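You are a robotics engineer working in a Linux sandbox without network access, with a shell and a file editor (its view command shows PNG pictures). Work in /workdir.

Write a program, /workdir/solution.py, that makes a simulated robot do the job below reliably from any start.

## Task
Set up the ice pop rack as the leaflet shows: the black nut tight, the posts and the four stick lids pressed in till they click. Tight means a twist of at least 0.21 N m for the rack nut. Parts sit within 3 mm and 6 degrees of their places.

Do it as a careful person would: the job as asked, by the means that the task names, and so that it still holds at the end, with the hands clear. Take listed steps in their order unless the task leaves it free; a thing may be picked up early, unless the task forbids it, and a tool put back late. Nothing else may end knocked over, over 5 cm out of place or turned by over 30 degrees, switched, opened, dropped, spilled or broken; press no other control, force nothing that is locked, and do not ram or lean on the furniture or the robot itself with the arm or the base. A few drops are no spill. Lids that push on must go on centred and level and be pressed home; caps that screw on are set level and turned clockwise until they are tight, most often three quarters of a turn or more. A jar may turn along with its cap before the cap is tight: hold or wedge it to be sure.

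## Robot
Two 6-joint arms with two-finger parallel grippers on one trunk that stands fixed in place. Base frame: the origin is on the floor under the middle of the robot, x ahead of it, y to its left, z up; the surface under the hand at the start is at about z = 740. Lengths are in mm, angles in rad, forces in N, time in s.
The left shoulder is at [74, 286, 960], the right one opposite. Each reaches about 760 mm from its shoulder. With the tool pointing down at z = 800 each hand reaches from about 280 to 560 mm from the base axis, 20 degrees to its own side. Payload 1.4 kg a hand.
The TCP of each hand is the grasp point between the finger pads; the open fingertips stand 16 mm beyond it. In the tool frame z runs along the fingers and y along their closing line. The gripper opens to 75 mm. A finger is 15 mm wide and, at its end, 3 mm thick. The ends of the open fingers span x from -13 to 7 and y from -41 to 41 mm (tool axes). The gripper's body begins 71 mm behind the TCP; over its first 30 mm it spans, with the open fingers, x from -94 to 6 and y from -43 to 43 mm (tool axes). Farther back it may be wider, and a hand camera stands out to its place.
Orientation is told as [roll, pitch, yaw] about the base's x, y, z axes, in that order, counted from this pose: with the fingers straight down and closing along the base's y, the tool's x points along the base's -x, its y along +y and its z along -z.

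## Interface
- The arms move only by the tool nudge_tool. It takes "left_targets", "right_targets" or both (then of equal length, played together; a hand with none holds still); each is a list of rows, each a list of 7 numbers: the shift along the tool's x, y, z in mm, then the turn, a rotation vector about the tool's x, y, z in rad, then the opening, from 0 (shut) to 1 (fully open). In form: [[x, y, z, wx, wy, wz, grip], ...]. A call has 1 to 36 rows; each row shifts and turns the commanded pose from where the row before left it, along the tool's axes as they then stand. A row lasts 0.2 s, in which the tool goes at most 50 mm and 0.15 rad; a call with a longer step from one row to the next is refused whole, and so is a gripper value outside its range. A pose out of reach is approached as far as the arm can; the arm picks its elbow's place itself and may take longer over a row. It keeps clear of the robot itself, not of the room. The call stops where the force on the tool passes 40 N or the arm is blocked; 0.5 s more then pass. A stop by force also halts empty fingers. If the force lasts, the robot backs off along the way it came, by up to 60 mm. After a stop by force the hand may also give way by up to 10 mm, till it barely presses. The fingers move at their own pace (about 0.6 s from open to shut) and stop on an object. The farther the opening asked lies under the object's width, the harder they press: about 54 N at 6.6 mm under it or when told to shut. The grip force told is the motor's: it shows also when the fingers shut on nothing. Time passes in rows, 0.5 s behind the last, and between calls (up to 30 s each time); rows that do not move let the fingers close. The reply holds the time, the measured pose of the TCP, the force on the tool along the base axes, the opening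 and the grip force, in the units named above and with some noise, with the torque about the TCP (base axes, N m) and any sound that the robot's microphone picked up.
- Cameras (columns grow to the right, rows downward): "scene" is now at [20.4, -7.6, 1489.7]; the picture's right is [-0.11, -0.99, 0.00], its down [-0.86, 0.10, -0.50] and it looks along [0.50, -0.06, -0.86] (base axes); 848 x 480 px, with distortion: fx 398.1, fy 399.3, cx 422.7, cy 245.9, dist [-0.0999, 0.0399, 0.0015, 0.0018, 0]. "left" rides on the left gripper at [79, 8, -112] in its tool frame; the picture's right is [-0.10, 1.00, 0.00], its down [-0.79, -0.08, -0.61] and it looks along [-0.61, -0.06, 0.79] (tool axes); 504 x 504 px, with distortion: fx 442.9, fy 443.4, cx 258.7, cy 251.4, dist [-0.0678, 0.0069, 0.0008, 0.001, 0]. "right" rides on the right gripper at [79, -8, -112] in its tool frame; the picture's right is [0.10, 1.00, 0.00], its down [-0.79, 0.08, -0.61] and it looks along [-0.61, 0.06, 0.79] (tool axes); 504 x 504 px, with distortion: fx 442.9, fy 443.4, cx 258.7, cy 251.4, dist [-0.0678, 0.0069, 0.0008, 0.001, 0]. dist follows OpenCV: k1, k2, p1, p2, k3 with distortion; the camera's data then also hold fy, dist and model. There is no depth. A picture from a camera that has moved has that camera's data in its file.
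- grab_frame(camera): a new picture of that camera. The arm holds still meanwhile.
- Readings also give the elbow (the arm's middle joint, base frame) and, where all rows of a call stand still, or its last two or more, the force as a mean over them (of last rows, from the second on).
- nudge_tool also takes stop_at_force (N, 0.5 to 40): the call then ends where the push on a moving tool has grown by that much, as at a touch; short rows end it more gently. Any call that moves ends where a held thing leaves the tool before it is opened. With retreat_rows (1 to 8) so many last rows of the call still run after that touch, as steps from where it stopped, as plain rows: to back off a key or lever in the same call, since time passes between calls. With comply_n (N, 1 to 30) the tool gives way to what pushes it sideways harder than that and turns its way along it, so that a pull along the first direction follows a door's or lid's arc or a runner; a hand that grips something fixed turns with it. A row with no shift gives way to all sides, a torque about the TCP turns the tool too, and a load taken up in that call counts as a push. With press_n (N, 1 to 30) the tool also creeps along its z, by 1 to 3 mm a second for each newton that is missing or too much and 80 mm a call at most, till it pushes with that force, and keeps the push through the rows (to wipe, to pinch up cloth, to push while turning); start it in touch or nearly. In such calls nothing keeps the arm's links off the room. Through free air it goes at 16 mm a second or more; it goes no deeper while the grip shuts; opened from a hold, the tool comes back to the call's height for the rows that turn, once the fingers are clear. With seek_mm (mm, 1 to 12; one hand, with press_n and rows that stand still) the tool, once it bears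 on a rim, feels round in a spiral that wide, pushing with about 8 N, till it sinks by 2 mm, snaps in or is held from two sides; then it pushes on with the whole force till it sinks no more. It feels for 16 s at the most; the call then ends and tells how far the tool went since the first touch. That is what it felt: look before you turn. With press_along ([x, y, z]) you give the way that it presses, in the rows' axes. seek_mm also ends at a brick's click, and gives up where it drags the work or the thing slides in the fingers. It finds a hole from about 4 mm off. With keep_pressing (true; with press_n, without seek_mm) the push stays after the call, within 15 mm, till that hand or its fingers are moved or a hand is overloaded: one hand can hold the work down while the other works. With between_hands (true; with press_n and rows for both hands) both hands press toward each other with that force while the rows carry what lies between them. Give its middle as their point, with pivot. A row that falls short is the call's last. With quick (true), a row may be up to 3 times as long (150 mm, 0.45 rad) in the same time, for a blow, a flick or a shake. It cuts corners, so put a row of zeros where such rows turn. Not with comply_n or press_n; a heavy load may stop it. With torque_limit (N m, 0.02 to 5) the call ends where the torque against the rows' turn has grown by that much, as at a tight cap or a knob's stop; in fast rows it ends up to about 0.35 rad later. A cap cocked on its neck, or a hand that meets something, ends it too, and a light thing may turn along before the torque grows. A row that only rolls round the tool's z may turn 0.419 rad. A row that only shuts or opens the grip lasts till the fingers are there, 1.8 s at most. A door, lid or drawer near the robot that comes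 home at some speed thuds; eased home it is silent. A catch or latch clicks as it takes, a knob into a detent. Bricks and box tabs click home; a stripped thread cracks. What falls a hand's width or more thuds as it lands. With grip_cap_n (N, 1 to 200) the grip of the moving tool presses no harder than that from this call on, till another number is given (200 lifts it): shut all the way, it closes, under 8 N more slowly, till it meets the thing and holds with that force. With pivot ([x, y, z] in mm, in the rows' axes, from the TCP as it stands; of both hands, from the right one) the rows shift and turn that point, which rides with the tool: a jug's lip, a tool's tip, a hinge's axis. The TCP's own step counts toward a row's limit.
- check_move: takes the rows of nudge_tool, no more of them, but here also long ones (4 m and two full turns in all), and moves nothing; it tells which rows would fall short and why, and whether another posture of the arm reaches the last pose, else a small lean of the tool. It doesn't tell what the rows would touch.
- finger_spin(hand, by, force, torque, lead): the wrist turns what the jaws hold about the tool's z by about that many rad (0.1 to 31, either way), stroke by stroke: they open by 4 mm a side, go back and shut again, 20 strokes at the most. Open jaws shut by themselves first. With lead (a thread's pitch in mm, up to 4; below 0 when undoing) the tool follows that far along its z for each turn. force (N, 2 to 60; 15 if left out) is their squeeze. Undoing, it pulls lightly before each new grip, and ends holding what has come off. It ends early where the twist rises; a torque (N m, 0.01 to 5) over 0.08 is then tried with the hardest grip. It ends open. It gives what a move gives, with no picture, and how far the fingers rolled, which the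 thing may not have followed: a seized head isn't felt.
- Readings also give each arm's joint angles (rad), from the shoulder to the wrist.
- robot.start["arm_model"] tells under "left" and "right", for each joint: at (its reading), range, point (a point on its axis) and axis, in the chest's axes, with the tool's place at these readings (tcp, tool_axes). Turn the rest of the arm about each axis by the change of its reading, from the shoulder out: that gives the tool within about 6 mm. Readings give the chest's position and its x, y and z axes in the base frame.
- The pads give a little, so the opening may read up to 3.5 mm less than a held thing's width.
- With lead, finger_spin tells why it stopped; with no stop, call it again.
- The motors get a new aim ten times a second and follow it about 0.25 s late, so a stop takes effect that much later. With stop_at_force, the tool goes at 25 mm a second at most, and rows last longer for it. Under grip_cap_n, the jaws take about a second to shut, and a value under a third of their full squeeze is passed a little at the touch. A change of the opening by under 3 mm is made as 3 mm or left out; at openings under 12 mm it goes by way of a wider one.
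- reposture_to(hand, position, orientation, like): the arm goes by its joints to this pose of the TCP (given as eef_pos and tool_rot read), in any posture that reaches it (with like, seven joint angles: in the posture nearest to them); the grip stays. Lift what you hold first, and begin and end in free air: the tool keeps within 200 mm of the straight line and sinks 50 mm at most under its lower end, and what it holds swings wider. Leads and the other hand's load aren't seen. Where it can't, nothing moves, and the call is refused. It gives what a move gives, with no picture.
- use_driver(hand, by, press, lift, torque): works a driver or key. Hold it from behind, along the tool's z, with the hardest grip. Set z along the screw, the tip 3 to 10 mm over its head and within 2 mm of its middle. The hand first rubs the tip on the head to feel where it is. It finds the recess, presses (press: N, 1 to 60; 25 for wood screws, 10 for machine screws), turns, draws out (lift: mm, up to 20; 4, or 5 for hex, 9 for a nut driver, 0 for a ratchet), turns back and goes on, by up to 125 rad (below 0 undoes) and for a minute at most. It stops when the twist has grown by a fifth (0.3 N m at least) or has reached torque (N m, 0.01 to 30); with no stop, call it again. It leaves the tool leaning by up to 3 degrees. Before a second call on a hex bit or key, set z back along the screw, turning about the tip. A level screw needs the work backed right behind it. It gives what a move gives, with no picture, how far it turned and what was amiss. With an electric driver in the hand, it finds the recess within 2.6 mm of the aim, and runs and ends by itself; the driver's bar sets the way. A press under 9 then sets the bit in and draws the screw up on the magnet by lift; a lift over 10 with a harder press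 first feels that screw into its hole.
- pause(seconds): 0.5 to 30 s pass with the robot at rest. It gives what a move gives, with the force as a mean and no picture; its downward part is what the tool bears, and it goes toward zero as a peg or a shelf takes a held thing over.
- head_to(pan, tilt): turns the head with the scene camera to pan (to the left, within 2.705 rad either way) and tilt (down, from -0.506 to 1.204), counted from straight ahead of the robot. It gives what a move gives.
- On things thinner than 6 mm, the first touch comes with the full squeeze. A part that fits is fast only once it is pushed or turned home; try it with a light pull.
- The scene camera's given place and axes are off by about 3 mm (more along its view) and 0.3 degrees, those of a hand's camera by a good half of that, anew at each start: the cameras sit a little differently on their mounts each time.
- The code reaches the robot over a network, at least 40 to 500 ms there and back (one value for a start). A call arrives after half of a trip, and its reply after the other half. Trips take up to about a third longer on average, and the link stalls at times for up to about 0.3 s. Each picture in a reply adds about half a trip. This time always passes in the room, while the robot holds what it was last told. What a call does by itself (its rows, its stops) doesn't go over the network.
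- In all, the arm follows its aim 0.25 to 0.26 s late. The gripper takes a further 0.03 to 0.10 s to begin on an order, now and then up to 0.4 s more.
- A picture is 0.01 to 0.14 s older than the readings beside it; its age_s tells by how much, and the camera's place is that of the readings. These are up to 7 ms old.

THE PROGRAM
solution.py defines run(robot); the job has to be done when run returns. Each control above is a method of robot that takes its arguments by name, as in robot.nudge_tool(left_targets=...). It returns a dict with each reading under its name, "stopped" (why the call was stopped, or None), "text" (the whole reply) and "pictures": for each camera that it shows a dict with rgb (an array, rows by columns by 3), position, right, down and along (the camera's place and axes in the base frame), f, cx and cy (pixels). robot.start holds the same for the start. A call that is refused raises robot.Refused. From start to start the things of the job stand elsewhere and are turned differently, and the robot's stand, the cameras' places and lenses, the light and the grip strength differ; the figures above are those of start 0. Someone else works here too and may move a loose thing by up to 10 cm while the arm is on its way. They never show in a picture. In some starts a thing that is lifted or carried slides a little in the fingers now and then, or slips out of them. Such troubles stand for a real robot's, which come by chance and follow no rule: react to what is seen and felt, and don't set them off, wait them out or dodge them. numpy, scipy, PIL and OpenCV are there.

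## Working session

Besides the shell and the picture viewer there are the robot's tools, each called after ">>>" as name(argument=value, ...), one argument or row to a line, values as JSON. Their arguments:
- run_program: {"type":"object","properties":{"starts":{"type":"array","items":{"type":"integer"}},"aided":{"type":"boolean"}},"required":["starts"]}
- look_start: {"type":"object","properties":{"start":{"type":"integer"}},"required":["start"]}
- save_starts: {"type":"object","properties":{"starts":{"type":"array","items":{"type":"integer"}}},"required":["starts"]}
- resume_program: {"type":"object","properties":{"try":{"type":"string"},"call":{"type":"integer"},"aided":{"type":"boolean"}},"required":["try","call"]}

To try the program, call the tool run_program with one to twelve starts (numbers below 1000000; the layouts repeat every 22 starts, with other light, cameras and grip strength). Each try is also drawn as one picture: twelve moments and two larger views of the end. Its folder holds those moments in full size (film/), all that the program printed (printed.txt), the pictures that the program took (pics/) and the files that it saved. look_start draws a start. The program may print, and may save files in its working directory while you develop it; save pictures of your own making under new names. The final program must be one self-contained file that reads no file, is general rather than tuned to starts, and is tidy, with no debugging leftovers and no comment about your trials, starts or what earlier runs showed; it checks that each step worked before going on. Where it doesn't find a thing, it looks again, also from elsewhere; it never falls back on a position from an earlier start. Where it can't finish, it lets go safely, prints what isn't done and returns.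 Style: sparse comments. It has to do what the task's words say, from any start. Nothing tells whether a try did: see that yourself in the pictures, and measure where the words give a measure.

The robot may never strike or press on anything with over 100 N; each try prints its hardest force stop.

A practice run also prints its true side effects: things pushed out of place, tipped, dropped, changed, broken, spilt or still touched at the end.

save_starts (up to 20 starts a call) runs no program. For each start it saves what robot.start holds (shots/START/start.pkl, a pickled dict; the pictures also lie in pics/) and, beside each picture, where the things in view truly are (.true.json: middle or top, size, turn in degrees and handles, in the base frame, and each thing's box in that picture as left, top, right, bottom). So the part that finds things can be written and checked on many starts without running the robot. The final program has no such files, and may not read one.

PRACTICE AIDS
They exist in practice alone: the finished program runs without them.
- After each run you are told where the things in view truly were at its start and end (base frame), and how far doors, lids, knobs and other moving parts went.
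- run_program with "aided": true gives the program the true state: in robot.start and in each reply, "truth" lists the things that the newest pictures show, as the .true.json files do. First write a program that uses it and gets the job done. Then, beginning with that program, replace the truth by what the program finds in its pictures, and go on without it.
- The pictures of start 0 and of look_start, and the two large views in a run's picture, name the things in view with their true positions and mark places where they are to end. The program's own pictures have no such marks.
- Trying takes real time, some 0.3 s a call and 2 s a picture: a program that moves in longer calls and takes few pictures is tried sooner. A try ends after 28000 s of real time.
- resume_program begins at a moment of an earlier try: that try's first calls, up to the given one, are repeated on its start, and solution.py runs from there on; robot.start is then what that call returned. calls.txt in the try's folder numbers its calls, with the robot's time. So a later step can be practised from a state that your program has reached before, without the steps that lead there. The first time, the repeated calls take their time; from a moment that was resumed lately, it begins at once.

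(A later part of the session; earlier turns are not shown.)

```bash
cd /workdir; cat src/h_job.py
```

```text
# ---------------------------------------------------------------- the job

BOARDS = ("base", "mold board", "lid board", "plate")
WHOLE_TABLE = np.transpose(lattice(np.arange(200.0, 760, 40), np.arange(-660.0, 640, 40), [TABLE + 10]))
TOUCH, HARDEST = 10, 35
NUT_LEAD, NUT_TWIST, NUT_STEP = 1.25, 0.42, 0.035


def vantages(arm, space, rng):
    """Random free postures in which the camera looks down, and the camera's poses."""
    q = rng.uniform([-0.9, -0.5, 0.6, -0.6, 0.5, -1.9], [1.1, 1.1, 2.5, 1.45, 2.64, 1.9], (5000, 6))
    eyes = arm.frames(q)[:, 6] @ arm.eye()
    keep = (eyes[:, Z, :3] @ [0, -0.15, 1] < -0.65) & (eyes[:, Z, 3] > 900)
    keep[keep] = space.gap(arm.balls(q[keep], hand_balls(OPEN)), 25) > 25
    return q[keep], eyes[keep]


def sight(arm, eyes, points, space):
    """How well each camera pose shows each point, from 0 to 1."""
    local = apply(inv(eyes), points)
    seen = lookup(clear_pixels(arm, OPEN, 22), project(arm.lens, local))
    e, p = np.nonzero(seen)
    seen[e, p] = space.in_sight(points[p], eyes[e, :3, 3])
    distance = norm(local, axis=-1)
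    steepness = (eyes[:, None, Z, 3] - points[:, Z]) / distance
    return seen * np.minimum(330 / distance, 1) * np.clip(2.5 * steepness - 1, 0, 1)


def pecks(kind):
    """Small offsets at which a part feels for an opening."""
    k = np.arange(10)
    radius, turn = 1.2 * np.sqrt(k), rad(0.45 if kind == "plate" else 1.5) * ((k + 1) // 2) * (-1) ** k
    return shift(radius * np.cos(2.4 * k), radius * np.sin(2.4 * k)) @ spin(Z, turn * (not is_round(kind)))


class Job:
    def __init__(self, robot):
        self.world = World(robot)
        self.taboo, self.searches, self.suspect = [], {}, None

    # ------------------------------------------------------------ moving

    def drive(self, arm, q):
        if not arm.held:
            arm.opening = OPEN
        space, rng = self.world.space(), self.world.rng
        route = arm.held and space.route(arm, q, arm.hand(0.13), rng) or space.route(arm, q, arm.hand(), rng)
        if route is None:
            raise Setback(f"the {arm.name} arm finds no free way")
        arm.travel(route)

    def park(self, but=None):
        for arm in self.world.arms:
            if arm is not but and norm(arm.q - PARKED) > 0.3:
                self.drive(arm, PARKED)

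    def go(self, arm, q):
        self.park(arm)
        self.drive(arm, q)

    def withdraw(self, arm):
        """Backs the hand out along its fingers, lifts what it holds, or takes it off the robot's own body."""
        tool = arm.tool()
        if arm.cornered:
            arm.slide(shift(x=15) @ tool, 5, stop_at_force=TOUCH)
            return
        goals = (shift(z=np.arange(90.0, 0, -10)) @ tool if arm.held else tool @ shift(z=np.arange(-APPROACH, 0, 10)))
        for goal in goals[slack(arm.rough_joints(goals)) > 0.04][:1]:
            arm.slide(goal, 15)

    # ------------------------------------------------------------ finding

    def scan(self, points, count):
        """Takes the pictures that show the points best."""
        world = self.world
        points = points[np.hypot(points[:, X] - 60, np.abs(points[:, Y]) - 300) < 690]
        free = world.space(least=TABLE + 115)
        scene = world.space() if world.things else Space(robot_heights())
        pools = [vantages(arm, free, world.rng) for arm in world.arms]
        shown = [sight(arm, eyes, points, scene) for arm, (_, eyes) in zip(world.arms, pools)]
        middle = (np.abs(points[:, X] - 440) < 130) & (np.abs(points[:, Y] + 50) < 230)
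        need, chosen, views = np.ones(len(points)), ([], []), []
        for k in range(count):
            gains = [s @ need for s in shown]
            if k < 2 and not world.things:
                gains = [s @ (need * middle) * (k == a) for a, s in enumerate(shown)]
            a = np.argmax([gain.max() for gain in gains])
            chosen[a].append(pools[a][0][gains[a].argmax()])
            need *= 1 - np.minimum(1.2 * shown[a][gains[a].argmax()], 0.85)
        for arm, postures in zip(world.arms, chosen):
            while postures:
                self.go(arm, postures.pop(0))
                views.append(world.look(arm))
                postures.sort(key=lambda q: norm(q - arm.q))
        return views

    def look_at(self, thing):
        self.scan(apply(thing.pose, thing.shape.balls[:, :3]), 2)

    def review(self):
        """Looks again at the board or the rack that a part did not go into, as it may have shifted."""
        host, self.suspect = self.suspect, None
        if host in self.world.things:
            self.world.loosen(host, 4 * BUMPED)
            self.look_at(host)

    def survey(self):
        """Looks all over the table and finds the loose parts afresh."""
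        world, views = self.world, []
        for count in (12, 8, 8):
            views += self.scan(WHOLE_TABLE, count)
            world.find("base", views)
            if world.things:
                break
        else:
            raise Setback("the base was not found")
        for kind in BOARDS[1:]:
            world.find(kind, views)
        world.digest(views, [thing for thing in world.things if thing.kind in BOARDS])
        world.things = [thing for thing in world.things if thing.kind not in TINTS]
        for kind in TINTS:
            world.find(kind, views)
        world.map_scenery(views)

    def search(self, kind, rounds):
        """Looks for missing things of a kind, first near where one was lost and then all over the table."""
        world = self.world
        while world.short_of(kind) and self.searches.get(kind, 0) < rounds:
            done = self.searches[kind] = self.searches.get(kind, 0) + 1
            points, count = WHOLE_TABLE, 10
            if kind in world.lost and done < 3:
                points, count = points[norm((points - world.lost[kind])[:, :2], axis=1) < 140 * done], 2 * done
            views = self.scan(points, count)
            world.find(kind, views)
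            world.map_scenery(views)
        if not world.short_of(kind):
            self.searches[kind] = 0

    # ------------------------------------------------------------ handling

    def inspect(self, arm):
        """Looks at the part in the hand and at what lies around."""
        if not arm.holding():
            raise Setback(f"the {arm.held.kind} has slipped")
        self.world.look(arm)

    def pick(self, plan):
        world, arm, thing, planned = self.world, plan.arm, plan.thing, plan.tool()
        self.taboo.append((arm, planned))
        self.go(arm, arm.joints(planned @ shift(z=-APPROACH)))
        world.confirm(world.look(arm), thing)
        distance, angle = apart(planned, plan.tool())
        if thing not in world.things:
            raise Setback(f"the {thing.kind} is not where it was")
        if distance > 8 or angle > rad(10):
            self.taboo.pop()
            raise Setback(f"the {thing.kind} lies otherwise than expected")
        tool, space, width = plan.tool(), world.space([thing]), plan.width + 12 * (plan.skew > 0)
        gaps = [space.gap(arm.balls(arm.rough_joints(tool), hand_balls(width + play)), 0) for play in (7, 18)]
        if gaps[0] < -2:
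            raise Setback(f"something stands too close to the {thing.kind}")
        opening = max(width + (14 if gaps[1] > min(gaps[0] - 1, 2) else 7), 12)
        arm.grip(opening)
        arm.reach(tool @ shift(z=-APPROACH), 10, 3.5)
        arm.reach(tool @ shift(z=-20), 10, 1.8)
        if arm.slide(tool, 5, stop_at_force=TOUCH) and apart(arm.tool(), tool)[0] > 3:
            arm.settle()
            arm.slide(tool, 2, stop_at_force=TOUCH)
        if apart(arm.tool(), tool)[0] > 4:
            raise Setback(f"the fingers do not get round the {thing.kind}")
        arm.grip(0)
        if arm.shut() or not -5 < arm.width - plan.width < 3:
            arm.grip(opening)
            world.lose(thing)
            raise Setback(f"the fingers missed the {thing.kind}")
        self.taboo.pop()
        lift = HOVER if plan.berths[0].holds(thing) else plan.lift()
        world.attach(arm, thing, plan.grasp)
        arm.slide(shift(z=lift) @ arm.tool(), 12)
        self.inspect(arm)

    def put(self, plan, berth, final):
        """Takes the held part to a berth; True if that has seated it."""
        arm, thing = plan.arm, plan.thing
        self.taboo.append((arm, berth.pose @ inv(thing.pose)))
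        if not berth.holds(thing):
            if plan.berths[0].holds(thing):
                self.withdraw(arm)
            heights = berth.hover + np.arange(40.0 * (thing.kind == "plate"), -1, -10)
            goals = shift(z=heights) @ berth.pose @ inv(thing.pose)
            self.go(arm, arm.joints(goals[np.argmax(np.minimum(slack(arm.rough_joints(goals)), 0.08))]))
        arm.heard = ""
        self.lower(arm, berth)
        if final and thing.kind in CLICKING:
            self.press(arm)
        self.taboo.pop()
        arm.relax()
        arm.grip(max(plan.width + 8, 12))
        sunk = SEATS[thing.kind].drop * (berth.host is self.world.rack) * (thing.kind != "nut")
        self.world.detach(arm, shift(z=-sunk) @ berth.pose, berth.host)
        self.withdraw(arm)
        return final or berth.host is self.world.rack and arm.clicked()

    def lower(self, arm, berth):
        """Feeds the held part into a berth, opening by opening."""
        thing = arm.held
        on_stud = thing.kind == "nut" and berth.host is not None

        def over(height):
            return shift(z=height) @ berth.pose @ peck @ inv(thing.pose)

        def height():
            return thing.middle()[Z] - apply(berth.pose, thing.shape.middle)[Z]

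        for gate in berth.gates:
            peck, last = np.eye(4), gate == berth.gates[-1]
            if height() > gate + HOVER + 15:
                arm.slide(over(gate + HOVER), 5, stop_at_force=TOUCH)
            for _ in range(3 * (height() > gate + 5)):
                self.inspect(arm)
                hover = over(max(height(), gate + HOVER))
                distance, angle = apart(arm.tool(), hover)
                if distance < 6 and angle < rad(3):
                    break
                if angle > rad(12):
                    raise Setback(f"the {thing.kind} has turned in the hand")
                arm.reach(hover, 12, 2)
            level = gate + 3
            for k, peck in enumerate(pecks(thing.kind)[:None if berth.host else 1]):
                if k in (1, 5):
                    self.inspect(arm)
                if not arm.reaches(over(level)):
                    continue
                arm.near(over(level), 8, 1.2)
                arm.slide(over(max(gate - 7, -2)), 4, stop_at_force=TOUCH)
                if last and gate > 5 and 1 < height() < gate - 2.5:
                    arm.slide(over(-1), 5, stop_at_force=TOUCH)
                if not arm.holding():
                    raise Setback(f"the {thing.kind} has slipped")
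                through, level = height() < (berth.stall if last else gate - 2.5), max(gate, height()) + 3
                if arm.clicked() or through and not on_stud:
                    break
                arm.relax()
                if through and max(height(), 0) / 2 + arm.wiggle() < 8:
                    break
            else:
                raise Setback(f"the {thing.kind} does not go in")
            if berth.host:
                self.world.loosen(berth.host, BUMPED)

    def press(self, arm):
        """Pushes straight down, harder and harder, until it clicks."""
        start = arm.tool()
        for _ in range(12):
            if arm.clicked() or arm.force[Z] > HARDEST - 3 or apart(start, arm.tool())[0] > 14:
                break
            more = np.r_[0.5 * arm.force[:2], -min(7, HARDEST - arm.force[Z])]
            aim = solve(arm.side, arm.command) + arm.yielding(arm.q, more)
            if not arm.play(paced(straight(arm.command, chain(arm.side, aim)[6]), 6)):
                break
        arm.relax()
        if not arm.clicked():
            raise Setback(f"the {arm.held.kind} does not click")

    def set_down(self, arm):
        """Lays whatever the hand holds on a free place of the table, and the plate on its rest if it can."""
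        thing, space = arm.held, self.world.space()
        turns, pitches = lattice(np.arange(12) * np.pi / 6, rad(np.arange(-80, 41, 10)))
        tools = spin(Z, turns) @ spin(Y, pitches) @ DOWN
        middles, balls = apply(tools @ thing.pose, thing.shape.middle), carry(tools, arm.hand())
        rises = 2 - (balls[..., Z] - balls[..., 3]).min(-1)
        tools = shift(-middles[:, X], -middles[:, Y], rises) @ tools
        spots = free_spots(self.world, space, min(thing.shape.radius + 10, 65))
        spots = spots[np.argsort(norm(spots - thing.middle(), axis=1) + 150 * self.world.brink(spots))[:40]]
        tools = (shift(*spots.T)[:, None] @ tools).reshape(-1, 4, 4)
        tools = tools[space.gap(carry(tools @ thing.pose, thing.shape.balls), 12) > 0]
        if thing.kind == "plate":
            rest = self.world.all("plate rest")[0]
            tools = np.r_[rest.pose @ shift(z=REST + 1) @ symmetries("plate") @ inv(thing.pose), tools]
        middles = apply(tools @ thing.pose, thing.shape.middle)
        costs = rate(arm, space, tools, arm.width, 40, reserve=0) + middles[:, Z] / 5 + self.world.brink(middles)
        costs[:2] -= 10 * (thing.kind == "plate")
        if np.isfinite(costs.min(initial=np.inf)):
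            self.go(arm, arm.joints(shift(z=40) @ tools[costs.argmin()]))
        way_down = np.clip(space.gap(arm.balls(arm.q, arm.hand()), 0), 0, 200)
        arm.slide(shift(z=-way_down) @ arm.tool(), 5, stop_at_force=TOUCH)
        self.let_go(arm)

    def let_go(self, arm):
        self.world.lose(arm.held)
        arm.grip(arm.width + 14)

    def recover(self):
        """Brings the hands back into free air, empty."""
        for arm in self.world.arms:
            if arm.held and arm.shut():
                self.let_go(arm)
            if arm.held:
                self.withdraw(arm)
                self.set_down(arm)
            if arm.cornered or self.world.space().gap(arm.balls(arm.q, hand_balls(OPEN)), 3) < 25:
                self.withdraw(arm)

    def hop(self, plan):
        """Moves a part to its next berth; True if that has seated it."""
        self.pick(plan)
        for last in (False, False, True):
            berth, final = plan.berth_for()
            try:
                return self.put(plan, berth, final)
            except Setback:
                if plan.arm.holding():
                    self.suspect = berth.host
                if last or not plan.arm.holding():
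                    raise
                self.withdraw(plan.arm)
                self.inspect(plan.arm)

    # ------------------------------------------------------------ the nut

    def longest_stroke(self, nut):
        """The arm that can turn the nut farthest in one go, and its tool's poses over the nut."""
        space, turns, strokes = self.world.space([nut]), -np.arange(0, 4 * np.pi, NUT_STEP), []
        for arm in self.world.arms:
            for pitch in rad([0, -15, -25, -35, -45, -55]):
                poses = pinch(turns, 15, pitch, 7)
                free = rate(arm, space, self.world.rack.pose @ shift(z=96) @ poses, 29, 0, 17) < 0.9
                spans = np.flatnonzero(np.diff(np.r_[0, free, 0])).reshape(-1, 2)
                strokes += [(min(NUT_STEP * (b - a), 3) + 1.5 * pitch, arm, poses[a:b]) for a, b in spans]
        if not strokes:
            raise Setback("the nut is out of reach")
        return max(strokes, key=lambda stroke: stroke[0])[1:]

    def screw(self, nut):
        """Turns the nut down the stud stroke by stroke in a light grip, and makes it tight."""
        world, (arm, poses), seat = self.world, self.longest_stroke(nut), SEATS["nut"].z

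        def tools(lower=0.0):
            return world.rack.pose @ shift(z=height - lower) @ poses

        def go_back():
            """Lets go and returns to the start of the stroke; tells how far it had come."""
            k = apart(arm.tool(), tools())[1].argmin()
            arm.grip(46)
            arm.follow(tools()[max(k - 2, 0)::-4])
            arm.reach(tools()[0], 12, 2)
            return k * NUT_STEP

        height, tight = nut.pose[Z, 3] - world.rack.pose[Z, 3], False
        self.go(arm, arm.joints(tools()[0] @ shift(z=-APPROACH)))
        world.confirm(world.look(arm), nut)
        if nut not in world.things or not seat_berth(world.rack, "nut", 0).holds(nut):
            raise Setback("the nut is not on the stud")
        arm.grip(46)
        arm.reach(tools()[0], 12, 2)
        for _ in range(int(60 / (NUT_STEP * len(poses))) + 6):
            arm.grip(0, 8)
            if not 24 < arm.width < 33:
                arm.grip(46)
                raise Setback("the fingers missed the nut")
            free = arm.follow(tools(1.5)[3::4], torque_limit=0.15)
            height = max(height - NUT_LEAD * go_back() / (2 * np.pi), seat)
            if height == seat or not free:
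                tight = self.tighten(arm, tools(1.5))
                if tight:
                    break
                go_back()
        arm.grip(46)
        self.withdraw(arm)
        world.reset(nut, world.rack.pose @ shift(z=height), ROUGHLY, world.rack)
        if not tight:
            raise Setback("the nut does not get tight")
        return arm

    def tighten(self, arm, tools):
        """Turns the nut in short steps in a firm grip, and reads the twist after each; True once it is tight."""
        arm.grip(0)
        twists = [0.0]
        for k in range(3, len(tools), 3):
            if not arm.follow(tools[[k - 1, k]]):
                break
            twists.append(arm.torque[Z])
            if min(twists[-2:]) > NUT_TWIST or len(twists) > 6 and np.mean(twists[-4:]) < 0.09:
                break
        return min(twists[-2:]) > NUT_TWIST

    # ------------------------------------------------------------ the leaflet's steps

    def plan(self, thing, x, aside=False):
        rack, kind = self.world.rack, thing.kind
        seats = self.world.open_seats(kind) if kind in CLICKING else []
        spare = [seat_berth(rack, kind, at, 2 if at == x else 3) for at in seats]
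        spare = [berth for berth in spare if not self.world.in_the_way(thing.shape, berth.pose, thing)]
        return Plan(self.world, thing, self.taboo).solve(seat_berth(rack, kind, x), spare, aside)

    def put_aside(self, things):
        """Moves the first of the parts that can be moved to a free place; True if there was one."""
        for thing in things:
            plan = self.plan(thing, SEATS[thing.kind].xs[0], True)
            if np.isfinite(plan.cost):
                self.hop(plan)
                return True
        return False

    def cramped(self):
        """The parts that can be fetched well now, but not once the rack is full."""
        near = [thing for thing in self.world.things if thing.kind in TINTS and thing.kind != "post"
                and norm(thing.middle() - self.world.rack.middle()) < 330]
        return [thing for thing in near if Plan(self.world, thing, [], True).picks.min()
                > max(6, Plan(self.world, thing, []).picks.min() + 3)]

    def make_room(self):
        world = self.world
        for _ in range(6):
            if not self.put_aside(world.in_the_way(SHAPES["base"], world.rack.pose, None) or self.cramped()):
                break

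    def choose(self, kind):
        """The next part and seat: a part that is in a seat already, else the best part for the worst seat."""
        things, seats = self.world.all(kind), self.world.open_seats(kind)
        for x in seats:
            for thing in things:
                if seat_berth(self.world.rack, kind, x).holds(thing):
                    return thing, x
        if len(things) == len(seats) == 1:
            return things[0], seats[0]
        best = {x: min((self.plan(thing, x).cost, k) for k, thing in enumerate(things)) for x in seats}
        x = max(seats, key=best.get)
        return things[best[x][1]], x

    def fetch(self, thing, x):
        """Takes a part to its seat, by as many hops as it needs."""
        world, goal = self.world, seat_berth(self.world.rack, thing.kind, x)
        for _ in range(8):
            self.review()
            if thing not in world.things:
                break
            blockers = world.in_the_way(thing.shape, goal.pose, thing)
            if thing.kind == "plate":
                blockers += world.in_the_way(thing.shape, thing.pose, thing)
            if self.put_aside(blockers):
                continue
            plan = self.plan(thing, x)
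            if np.isfinite(plan.cost):
                if self.hop(plan):
                    return plan.arm
            elif not self.put_aside(world.neighbours(thing)):
                break
        raise Setback(f"the {thing.kind} cannot be brought to its place")

    def install(self, kind):
        world = self.world
        for other in (*BOARDS[1:], *TINTS):
            self.search(other, 5 if other == kind else 2)
        if not world.all(kind):
            raise Setback(f"a {kind} was not found")
        thing, x = self.choose(kind)
        if kind in CLICKING:
            self.fetch(thing, x)
            x = min(world.open_seats(kind), key=lambda at: apart(world.seat(kind, at), thing.pose)[0])
        elif kind == "nut":
            if not seat_berth(world.rack, kind, x).holds(thing):
                self.fetch(thing, x)
            self.check(self.screw(thing), thing, x)
        elif not world.sits(thing, x):
            self.check(self.fetch(thing, x), thing, x)
        world.join(thing, x)

    def check(self, arm, thing, x):
        """Makes sure by sight that a part sits in its seat."""
        world = self.world
        if not (thing in world.look(arm).used and world.sits(thing, x)) and thing in world.things:
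            self.look_at(thing)
        if thing not in world.things or not world.sits(thing, x):
            raise Setback(f"the {thing.kind} does not sit right")

    def persist(self, step, *args):
        """Tries a step again after each setback or degenerate fit, and now and then looks at everything afresh."""
        for attempt in range(1, 13):
            try:
                self.recover()
                if attempt % 4 == 0 and step == self.install:
                    self.survey()
                return step(*args)
            except (Setback, ValueError) as setback:
                reason = setback
        raise Setback(reason)

    def work(self):
        self.persist(self.survey)
        self.persist(self.make_room)
        for kind, seat in SEATS.items():
            for _ in seat.xs:
                self.persist(self.install, kind)


def run(robot):
    job = Job(robot)
    try:
        job.work()
    except Setback as reason:
        undone = [kind for kind in SEATS for _ in job.world.open_seats(kind)]
        print(f"Not done: {', '.join(undone)} ({reason}).")
    try:
        job.persist(job.park)
    except Setback as reason:
        print(f"The arms are not parked ({reason}).")
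```

```bash
cd /workdir; cat src/f_world.py
```

```text
# ---------------------------------------------------------------- the world

FIT_FLOOR = np.r_[0.3, 0.3, 0.3, rad([0.25, 0.25, 0.15])]
ON_TABLE = np.r_[60, 60, 0.3, rad([0.1, 0.1, 15])]
STANDING = np.r_[12, 12, 4, rad([0.3, 0.3, 15])]
LYING = np.r_[12, 12, 4, rad([7, 7, 12])]
ROUGHLY = np.r_[4, 4, 3, rad([2, 2, 2])]
SHIFTED = np.r_[1, 1, 1, rad([1.2, 1.2, 1.2])]
GRIPPED = np.r_[2, 1, 2, rad([2, 3, 2])]
SLID = np.r_[4, 1.5, 4, rad([2.5, 3.5, 2.5])]
CREPT = np.r_[0.8, 0.4, 0.8, rad([0.6, 1.2, 0.6])]
BUMPED = np.r_[0.7, 0.7, 0, rad([0, 0, 0.3])]
SLIPPED = np.r_[6, 6, 6, rad([7, 7, 7])]
FALLEN = np.r_[5, 5, 9, rad([7, 7, 2])]
SHOVED = np.r_[45, 45, 0.3, rad([0.1, 0.1, 10])]
GOOD, FAIR, FAINT = 0.62, 0.5, 0.35
FAR_BACK = 330


class Thing:
    """A thing with its pose: in the base frame, or in the tool's frame while an arm holds it."""

    def __init__(self, kind, pose, slot):
        self.kind, self.shape, self.tint = kind, SHAPES[kind], TINTS.get(kind, "solid")
        self.pose, self.slot, self.holder, self.floor = pose, slot, None, TABLE

    def place(self):
        return self.holder.tool() @ self.pose if self.holder else self.pose

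    def middle(self):
        return apply(self.place(), self.shape.middle)

    def scatter(self, spread):
        """The covariance of a nudge with this spread; a held thing turns about the pads."""
        lever = np.eye(6)
        if self.holder:
            lever[:3, 3:] = np.cross(np.eye(3), apply(self.pose, self.shape.middle) - PAD).T
        return (lever * np.square(spread)) @ lever.T

    def grounded(self):
        """The pose, raised if it would sink into what it lies on."""
        return shift(z=max(self.floor - apply(self.pose, self.shape.corners)[:, Z].min(), 0)) @ self.pose


class World:
    """The arms' errors and the things' poses, estimated together by one Kalman filter."""

    def __init__(self, robot):
        self.robot, self.rng = robot, np.random.default_rng(0)
        self.arms = [Arm(robot, name) for name in ("left", "right")]
        self.covariance = np.diag(np.tile(ERROR_SPREAD, 2) ** 2)
        self.things, self.seated, self.lost = [], [], {}
        self.scenery, self.bare = blind_heights(), 0.0

    def all(self, kind):
        return [thing for thing in self.things if thing.kind == kind]

    @property
    def rack(self):
        return self.all("base")[0]

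    def seat(self, kind, x):
        return self.rack.pose @ shift(x, 0, SEATS[kind].z)

    def open_seats(self, kind):
        return [x for x in SEATS[kind].xs if (kind, x) not in self.seated]

    def short_of(self, kind):
        return len(self.all(kind)) < (len(self.open_seats(kind)) if kind in SEATS else 1)

    def holders(self, kind):
        """Where a part can stand off the rack: the host, the pose on it, and how deep it sits."""
        if kind == "plate":
            return [(rest, shift(z=REST), 5) for rest in self.all("plate rest")]
        if kind == "post":
            return [(board, shift(*at, 9.4), 10) for board in self.all("mold board") for at in HOLDERS]
        return [(board, shift(*at, 64.8) @ spin(Z, turn), 51) for board in self.all("lid board")
                for at in TUBES for turn in headings(kind, np.eye(4), 12) if "lid" in kind]

    def standing(self, kind):
        """The hosts and poses of a part that stands in a holder or, when its turn has come, loose in a seat."""
        places = [(host, host.pose @ local) for host, local, _ in self.holders(kind)]
        if kind == next(filter(self.open_seats, SEATS)):
            places += [(self.rack, self.seat(kind, x) @ shift(z=SEATS[kind].drop / 2)) for x in self.open_seats(kind)]
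        return places

    def sits(self, thing, x):
        miss = offset(thing.shape, self.seat(thing.kind, x), thing.pose)
        return norm(miss[:3]) < 3 and lean(thing.pose) < rad(5)

    def join(self, thing, x):
        """Makes a seated part a piece of the rack."""
        self.seated.append((thing.kind, x))
        self.forget(thing)
        self.rack.shape = rack_shape(self.seated)

    def add(self, kind, pose, spread, parent=None):
        taken = {thing.slot[0] for thing in self.things}
        first = min(set(range(2 * len(ERROR_MEAN), len(self.covariance) + 1, 6)) - taken)
        thing = Thing(kind, pose, first + np.arange(6))
        self.covariance = np.pad(self.covariance, (0, max(first + 6 - len(self.covariance), 0)))
        self.things.append(thing)
        self.reset(thing, pose, spread, parent)
        return thing

    def forget(self, thing):
        self.things.remove(thing)
        if thing.holder:
            thing.holder.held = None

    def lose(self, thing):
        self.lost[thing.kind] = thing.middle()
        self.forget(thing)

    def attach(self, arm, thing, grasp):
        """Puts a part into the hand; the jaws have centred it and turned it into line."""
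        thing.holder, arm.held, arm.grasp, arm.held_width = arm, thing, grasp, arm.width
        arm.taken = arm.squared(inv(arm.tool()) @ thing.grounded())
        self.reset(thing, arm.taken, GRIPPED)

    def detach(self, arm, pose, host):
        thing = arm.held
        thing.holder, arm.held, thing.shape, thing.floor = None, None, SHAPES[thing.kind], TABLE
        self.reset(thing, pose, ROUGHLY if host is self.rack else SLIPPED * 0.7, host)

    def reset(self, thing, pose, spread, parent=None):
        """Starts the estimate of a thing afresh, tied to a parent if it has one."""
        thing.pose = pose
        link = np.eye(len(self.covariance))
        link[thing.slot] = 0
        if parent:
            link[thing.slot, parent.slot] = 1
            link[np.ix_(thing.slot[:3], parent.slot[3:])] = np.cross(np.eye(3), thing.middle() - parent.middle()).T
        self.covariance = link @ self.covariance @ link.T
        self.loosen(thing, spread)

    def loosen(self, thing, spread):
        self.covariance[np.ix_(thing.slot, thing.slot)] += thing.scatter(spread)

    def attend(self, view):
        """Moves the local part of the arm's error to the posture of a view."""
        arm = view.arm
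        kept, slot = arm.nearness(view.q), arm.slot[LOCAL]
        arm.error[LOCAL] *= kept
        arm.anchor = view.q
        self.covariance[slot] *= kept
        self.covariance[:, slot] *= kept
        self.covariance[slot, slot] += (1 - kept**2) * ERROR_SPREAD[LOCAL] ** 2
        view.refresh()

    def link(self, view, thing):
        """How the filter's state nudges a thing against the camera."""
        rows, arm = np.zeros((6, len(self.covariance))), view.arm
        camera = arm.sensitivity(view.q, thing.middle())
        if thing.holder:
            rows[:, arm.slot[LENS]] = -camera[:, LENS]
            rows[:, thing.slot] = np.kron(np.eye(2), arm.tool()[:3, :3])
        else:
            rows[:, arm.slot], rows[:, thing.slot] = -camera, np.eye(6)
        return rows

    def in_front(self, view, shape, pose, but=None):
        """The things that may hide some of a shape from the camera."""
        sight = apply(pose, shape.middle) - view.eye
        near = []
        for other in self.things:
            to_other = other.middle() - view.eye
            apart_by = np.arccos(np.clip(unit(sight) @ unit(to_other), -1, 1))
            if other is not but and apart_by < 1.1 * (shape.radius / norm(sight) + other.shape.radius / norm(to_other)):
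                near.append((other.shape, other.place()))
        return near

    def fit(self, view, thing, spread=0.0, pose=None):
        """Fits a thing near its pose, or near another, within the filter's doubt and a further spread."""
        pose, rows = thing.place() if pose is None else pose, self.link(view, thing)
        own = rows[:, thing.slot]
        doubt = rows @ self.covariance @ rows.T + own @ thing.scatter(spread) @ own.T + np.diag(FIT_FLOOR**2)
        others = self.in_front(view, thing.shape, pose, thing)
        return view.locate(thing.shape, thing.tint, pose, doubt, others, self.rng)

    def update(self, view, thing, fit):
        """Takes a fit into the filter; False if it is too far from what was expected."""
        seen = view.into @ fit.pose
        information = np.linalg.solve(np.eye(6) + fit.information * FIT_FLOOR**2, fit.information)
        total = np.zeros(len(self.covariance))
        for attempt in range(4):
            rows, miss = self.link(view, thing), offset(thing.shape, thing.place(), view.camera @ seen)
            weight = np.linalg.solve(np.eye(6) + information @ rows @ self.covariance @ rows.T, information)
            if attempt == 0 and miss @ weight @ miss > 40:
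                return False
            gain = self.covariance @ rows.T @ weight
            step = gain @ (miss + rows @ total) - total
            total += step
            for arm in self.arms:
                arm.error += step[arm.slot]
            for other in self.things:
                other.pose = nudged(other.shape, other.pose, step[other.slot])
            view.refresh()
            if norm((rows @ step) / FIT_FLOOR) < 8:
                break
        self.covariance -= gain @ rows @ self.covariance
        self.covariance = (self.covariance + self.covariance.T) / 2
        view.used[thing] = fit.score
        return True

    def digest(self, views, things):
        """Uses every clear sighting of the things in the views."""
        for view in views:
            self.attend(view)
            for thing in things:
                if thing not in view.used:
                    fit = self.fit(view, thing)
                    if fit.score > FAIR and fit.share > 0.3:
                        self.update(view, thing, fit)

    def find_flat(self, kind, views):
        """Finds the base, the plate or a board by its footprint."""
        maps = []
        for view in views:
            self.attend(view)
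            maps.append(view.ground())
        if kind == "base":
            leads = [(*lead, view) for view, ground in zip(views, maps) for lead in footprints(kind, ground)]
        else:
            known = relief([thing for thing in self.things if thing.tint == "solid"])[::2, ::2] > TABLE
            ground = np.sum(maps, 0) / (np.abs(maps).sum(0) + np.float32(0.1)) * ~known
            leads = [(match, pose, view) for match, pose in footprints(kind, ground)
                     for view in self.facing(views, kind, pose)]
        best, least = (0.0,), GOOD if kind == "base" else FAIR
        for _, pose, view in sorted(leads, key=lambda lead: -lead[0])[:5]:
            for turn in (0, np.pi)[:1 + (kind == "mold board")]:
                thing = self.add(kind, pose @ spin(Z, turn), ON_TABLE * [0.15, 0.15, 1, 1, 1, 0.2])
                self.attend(view)
                fit = self.fit(view, thing)
                self.forget(thing)
                if fit.score > least and fit.share > 0.45 and fit.score + 0.3 * fit.share > best[0]:
                    best = (fit.score + 0.3 * fit.share, thing.pose, view, view.into @ fit.pose, fit)
        if not best[0]:
            return None
        _, pose, view, seen, fit = best
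        thing = self.add(kind, pose, ON_TABLE)
        self.attend(view)
        self.update(view, thing, fit._replace(pose=view.camera @ seen))
        self.digest(views, [thing])
        return thing

    def facing(self, views, kind, pose, count=2):
        shares = [view.outline(SHAPES[kind], pose, [], 80)[1] for view in views]
        return [views[k] for k in np.argsort(shares)[::-1][:count]]

    def covered(self, view, kind):
        """Where known things show in the colour of a kind."""
        mask = np.zeros_like(view.clear)
        for thing in self.things:
            if thing.kind == kind:
                mask |= view.silhouette(thing.shape, thing.place())
        for x in set(SEATS[kind].xs) - set(self.open_seats(kind)):
            mask |= view.silhouette(SHAPES[kind], self.seat(kind, x))
        return grow(mask, 3)

    def outlines(self, view):
        """Where the edges of the known things show."""
        mask = np.zeros_like(view.clear)
        for thing in self.things:
            outline = view.outline(thing.shape, thing.place(), [], 2000)[0]
            u, v = np.int32(view.pixels(apply(thing.place(), outline.points))).T
            mask[v, u] = True
        return grow(mask, 4)

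    def find_parts(self, kind, views, tumbled, floor):
        """Finds parts of a kind as patches of their colour that nothing known accounts for."""
        tint, tried = TINTS[kind], set()
        while True:
            blobs, known = [], {}
            for view in views:
                self.attend(view)
                known[view] = self.covered(view, kind)
                blobs += [blob for blob in view.blobs(kind, view.tints[tint] & ~known[view])
                          if self.on_table(blob.point, blob.free) and (view, *blob.centre) not in tried]
            for view, centre, *_ in sorted(blobs, key=lambda blob: -blob.merit):
                tried.add((view, *centre))
                self.attend(view)
                guesses = view.guesses(kind, centre, view.tints[tint], view.clear & ~known[view], tumbled, floor)
                guesses += [pose for _, pose in self.standing(kind)
                            if lookup(view.silhouette(SHAPES[kind], pose), centre)]
                if self.identify(kind, view, guesses, views):
                    break
            else:
                return

    def identify(self, kind, view, guesses, views, least=GOOD):
        """Adds a part by the guess that fits the view well and the other views best; False if there is none."""
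        def refined(view, pose, spread):
            others = self.in_front(view, shape, pose)
            return view.refine(shape, TINTS.get(kind, "solid"), pose, pose, np.diag(spread**2), others, 7)

        shape, space, best = SHAPES[kind], Space(relief(self.things)), (0.0, None)
        for guess in guesses:
            fit = refined(view, guess, settled(kind, guess)[1])
            new = all(norm(offset(shape, thing.pose, fit.pose)[:3]) > 10 for thing in self.all(kind))
            if new and fit.score > FAIR and fit.share > 0.42 and self.framed(view, kind, fit.pose):
                rest = self.facing([other for other in views if other is not view], kind, fit.pose)
                fits = [fit] + [refined(other, fit.pose, ROUGHLY) for other in rest]
                score, rank = np.average([(f.score, f.rank) for f in fits], 0, [f.share**2 for f in fits])
                balls = carry(fit.pose, shape.balls)
                sunk = 2.5 * np.maximum(space.floor(balls) - balls[:, Z], 0).mean()
                unsupported = max(space.gap(balls, 2) - 2, TABLE - 2 - balls[:, Z].min(), sunk)
                bonus = 0.03 * (guess[Z, Z] > 0.9) - 0.012 * unsupported
                if score + bonus > least and rank + bonus > best[0]:
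                    best = (rank + bonus, fit.pose)
        if best[0]:
            thing = self.add(kind, *settled(kind, best[1]))
            self.digest([view, *views], [thing])
            thing.floor = space.floor(apply(thing.pose, shape.corners)).min()
        return best[0] > 0

    def framed(self, view, kind, pose):
        """Whether a part is on the table; a colourless one also has to show against the table or known things."""
        own = view.silhouette(SHAPES[kind], pose)
        if not self.on_table(apply(pose, SHAPES[kind].middle), view.lies_free(own)):
            return False
        around, known = view.around(own), ~view.tints["grey"]
        for thing in self.things:
            known |= view.silhouette(thing.shape, thing.place())
        return (around & ~grow(known, 2)).sum() <= {"post": 0.2, "nut": 0.5}.get(kind, 1) * around.sum()

    def look(self, arm):
        """Takes a picture and brings everything in it up to date."""
        view = View(arm, arm.picture())
        self.attend(view)
        doubtful = []
        for thing in sorted(self.things, key=lambda thing: -thing.shape.radius):
            if thing.holder is arm:
                self.track(view, thing)
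            elif thing.kind != "plate rest" and not thing.holder:
                fit = self.fit(view, thing)
                if fit.share > 0.15 and not (fit.score > FAIR and self.update(view, thing, fit)):
                    doubtful.append((thing, fit))
        for thing, fit in doubtful:
            if fit.share > 0.3 and not self.regain(view, thing, fit) and self.missing(view, thing, fit):
                self.lose(thing)
        return view

    def track(self, view, thing):
        """Follows a held part, which may have slid or turned in the jaws."""
        def merit(other):
            shown = min(other.share / max(fit.share, 0.25) + 0.2, 1)
            return other.rank * shown * min(other.area / max(fit.area, taken.area, 1) + 0.25, 1)

        arm = thing.holder
        thing.shape = held_shape(thing.kind, round(arm.width * 5) / 5)
        self.loosen(thing, CREPT)
        fit, taken = self.fit(view, thing), self.fit(view, thing, GRIPPED, arm.tool() @ arm.taken)
        starts = arm.tool() @ about(PAD, spin(Y, np.linspace(-0.4, 0.4, 5))) @ arm.squared(thing.pose)
        wide = max((self.fit(view, thing, SLID, pose) for pose in starts), key=merit)
        wide = max(wide, self.fit(view, thing, GRIPPED, wide.pose), key=merit)
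        margins = (taken, 0.015), (wide, 0.06 + max(fit.score - 0.8, 0))
        other, margin = max(margins, key=lambda item: merit(item[0]) - item[1])
        if merit(other) - margin > merit(fit) and other.score > FAIR and other.share > 0.25:
            self.reset(thing, inv(arm.tool()) @ other.pose, GRIPPED)
            fit = other
        if fit.share > 0.15 and fit.score > FAIR:
            self.update(view, thing, fit)
        elif fit.share > 0.3 and self.missing(view, thing, fit):
            raise Setback(f"the {thing.kind} has turned in the hand")

    def confirm(self, view, thing):
        """Finds a part afresh if a close view does not bear it out; it stays if nothing fits better."""
        kind, known = thing.kind, thing in self.things
        if known and kind == "post" and lean(thing.pose) < 0.5:
            return
        if known and kind in ("post", "nut"):
            self.turn_round(view, thing)
        if kind in TINTS and view.used.get(thing, 0) < GOOD:
            likely = known and self.fit(view, thing).score > (FAIR if kind == "post" else FAINT)
            if known:
                self.lose(thing)
            count = len(self.things)
            self.find(kind, [view])
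            if len(self.things) == count and likely:
                self.things.append(thing)
                self.reset(thing, thing.pose, ROUGHLY)

    def turn_round(self, view, thing):
        """Turns a post or the nut end for end if it fits better so; a hub that shows is easily overlooked."""
        reverse = thing.pose @ about(thing.shape.middle, spin(X, np.pi))
        spread, margin = SHIFTED, 0.03
        if thing.kind == "nut":
            spread, margin = ROUGHLY, 0.16 * unit(thing.middle() - view.eye) @ thing.pose[:3, Z]
        old, new = (self.fit(view, thing, spread, pose) for pose in (thing.pose, reverse))
        if new.score > FAINT and new.rank > old.rank + margin:
            self.reset(thing, reverse, ROUGHLY)
            self.update(view, thing, new)

    def regain(self, view, thing, old):
        """Looks for a thing somewhat away from where it was."""
        for spread in (SLIPPED,) if thing.kind in TINTS else (SLIPPED, SHOVED):
            if lean(thing.pose) < 0.02:
                spread = np.minimum(spread, ON_TABLE)
            fit = self.fit(view, thing, spread)
            if fit.score > max(GOOD, old.score - 0.03) and fit.share > 0.3:
                self.loosen(thing, spread)
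                return self.update(view, thing, fit)
        return False

    def missing(self, view, thing, fit):
        """Whether the picture shows that a thing is not where it was."""
        if thing.kind in ("post", "mold board", "lid board") and fit.share > 0.6 and fit.score < 0.2:
            return True
        if thing.kind not in SEATS:
            return False
        pose = thing.place()
        points = apply(pose, thing.shape.balls[:, :3])
        for other, at in self.in_front(view, thing.shape, pose, thing):
            points = points[~other.hides(apply(inv(at), points), apply(inv(at), view.eye))]
        uv = view.pixels(points)
        uv = uv[lookup(grow(view.silhouette(thing.shape, pose), -2) & view.clear, uv)]
        return len(uv) > 8 and lookup(view.tints[thing.tint], uv).mean() < 0.45

    def find_standing_posts(self, views):
        """Finds the posts that stand in holders or sockets; from straight above they look like the rims."""
        for host, pose in self.standing("post"):
            if self.short_of("post") and all(apart(pose, post.pose)[0] > 20 for post in self.all("post")):
                post, scores, lengths = self.add("post", pose, SHIFTED * 0.6, host), [0.0], [15.0]
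                for view in self.facing(views, "post", pose, 4):
                    self.attend(view)
                    fit = self.fit(view, post)
                    scores.append(fit.score)
                    axis = view.pixels(apply(pose, post.shape.middles))
                    lengths.append(norm(np.ptp(axis, axis=0)) * (fit.share > 0.5))
                if np.average(scores, weights=np.square(lengths)) < FAINT:
                    self.forget(post)

    def find_loose_posts(self, views):
        """Finds lying posts by the streaks of light along them, and upright ones by their round shoulders."""
        body = np.transpose(lattice(np.arange(-32, 33), np.arange(-9, 10), [0]))
        circle, space = np.c_[ring(8.8), np.zeros(RING)], Space(relief(self.things))
        for guesses, height, points, tangents, count, least in (
                (View.lying, TABLE + 13, body, np.tile([1, 0, 0], (len(body), 1)), 45, 0.48),
                (View.on_end, TABLE + 82, circle, np.cross(circle, [0, 0, 1]), 1, 0.4)):
            leads = []
            for view in views if self.short_of("post") else []:
                self.attend(view)
                grain = view.grain_map(grow(view.tints["grey"], 2) & ~self.outlines(view), height)[0]
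                found = traces(grain, points, tangents, 1, count)
                leads += [(match, shift(z=height) @ pose, view) for match, pose in found
                          if match > least and self.on_table(pose[:3, 3])]
            for _, pose, view in sorted(leads, key=lambda lead: -lead[0])[:6]:
                self.attend(view)
                if self.short_of("post") and not lookup(self.covered(view, "post"), view.pixels(pose[:3, 3])):
                    floor = space.floor(pose[:3, 3])
                    self.identify("post", view, guesses(view, pose, floor), views, FAIR if floor > TABLE else GOOD)

    def find_fallen_plate(self, views):
        """Finds the plate by its edges, at whatever height it has come to rest."""
        shape, leads = SHAPES["plate"], []
        edges = shape.outline(np.array([0, 0, 1e4]), 2e-4)
        for height in TABLE + np.array([7, 19, 40, 65, 95]):
            maps = []
            for view in views:
                self.attend(view)
                maps.append(view.grain_map(view.clear, height))
            grain, seen = (np.sum(a, 0) for a in zip(*maps))
            found = traces(grain / (seen[..., None] + 0.3), edges.points, edges.tangents, 2)[:3]
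            leads += [(match, shift(z=height - 5) @ pose) for match, pose in found if self.on_table(pose[:3, 3])]
        for _, pose in sorted(leads, key=lambda lead: -lead[0])[:6]:
            view = self.facing(views, "plate", pose)[0]
            self.attend(view)
            others = self.in_front(view, shape, pose)
            guesses = [view.locate(shape, "solid", pose, np.diag(FALLEN**2), others, self.rng).pose for _ in range(4)]
            if self.identify("plate", view, guesses, views):
                return

    def find(self, kind, views):
        if kind == "post":
            self.find_standing_posts(views)
            self.find_loose_posts(views)
        elif kind in TINTS:
            for tumbled, floor in ((False, 3), (True, 5), (True, 95)):
                if self.short_of(kind):
                    self.find_parts(kind, views, tumbled, TABLE + floor)
        elif self.short_of(kind) and kind == "plate" and self.all("plate rest"):
            self.find_fallen_plate(views)
        elif self.short_of(kind):
            thing = self.find_flat(kind, views)
            if thing and kind == "plate":
                self.add("plate rest", thing.pose @ shift(z=-REST), np.zeros(6), thing)

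    def map_scenery(self, views):
        """Takes what stands behind the rack, and was not seen as bare table, as a steep wall.

        Far back, where the wall mirrors the table's colour, a cell has to be bare in most of the views.
        """
        behind = CELLS[::2, ::2, X] - self.rack.middle()[X]
        self.bare += grow(relief(self.things)[::2, ::2] > TABLE, 3)
        for view in views:
            self.attend(view)
            self.bare -= np.minimum(view.ground(), behind > FAR_BACK)
        unknown = np.any([grow(grow(self.bare <= 0, -speck), speck) & (behind > beyond)
                          for speck, beyond in ((6, 120), (2, FAR_BACK))], 0)
        rows = np.arange(len(unknown))[:, None]
        behind_foot = (rows - np.maximum.accumulate(rows * ~unknown)) * 2 * CELL
        heights = np.minimum(TABLE + 30 * unknown + 4 * behind_foot, 1020)
        self.scenery = np.maximum(robot_heights(), np.float32(np.kron(heights, np.ones((2, 2)))))

    def space(self, without=(), rack=None, least=0.0):
        """The obstacles, if need be with another shape for the rack or a least height all over the table."""
        heights = np.maximum(self.scenery.clip(least), relief([thing for thing in self.things if thing not in without]))
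        return Space(stamp(heights, rack, self.rack.pose) if rack else heights)

    def in_the_way(self, shape, pose, but, margin=4.0):
        """The loose parts that touch a shape, or lie over it."""
        raised = inv(shift(z=np.arange(0.0, 90, 6)) @ pose)
        return [thing for thing in self.things if thing.kind in SEATS and thing is not but and not thing.holder
                and norm(thing.middle() - apply(pose, shape.middle)) < shape.radius + thing.shape.radius + 90
                and shape.clearance(carry(raised @ thing.pose, thing.shape.balls)).min() < margin]

    def neighbours(self, thing):
        """The loose parts near a part, nearest first."""
        distances = {other: norm(other.middle() - thing.middle()) for other in self.things if other.kind in TINTS}
        return [other for other in sorted(distances, key=distances.get) if 0 < distances[other] < 130]

    def brink(self, points):
        """The cost of being so near the table's edge that a falling part might tumble over it."""
        away = points - self.rack.middle()
        return np.maximum(np.maximum(-away[..., X] - 40, np.abs(away[..., Y]) - 520), 0) / 60

    def on_table(self, point, free=False):
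        """Whether a point is on the table; as far back as the leaflet, only what lies free counts."""
        rack = self.rack.middle()
        return -215 < point[X] - rack[X] < FAR_BACK + 150 * free and abs(point[Y] - rack[Y]) < 700


def relief(things):
    """The height map of the table with those of the things that no hand holds."""
    heights = np.full(GRID, TABLE, np.float32)
    for thing in things:
        if not thing.holder:
            heights = stamp(heights, thing.shape, thing.pose)
    return heights


def settled(kind, pose):
    """A pose and its spread; what nearly stands on end does so exactly."""
    if kind == "plate":
        return pose, SLIPPED / 2
    if abs(pose[Z, Z]) < np.cos(rad(14)):
        return pose, LYING
    upright = align(pose[:3, Z], [0, 0, np.sign(pose[Z, Z])])
    return about(apply(pose, SHAPES[kind].middle), upright) @ pose, STANDING
```

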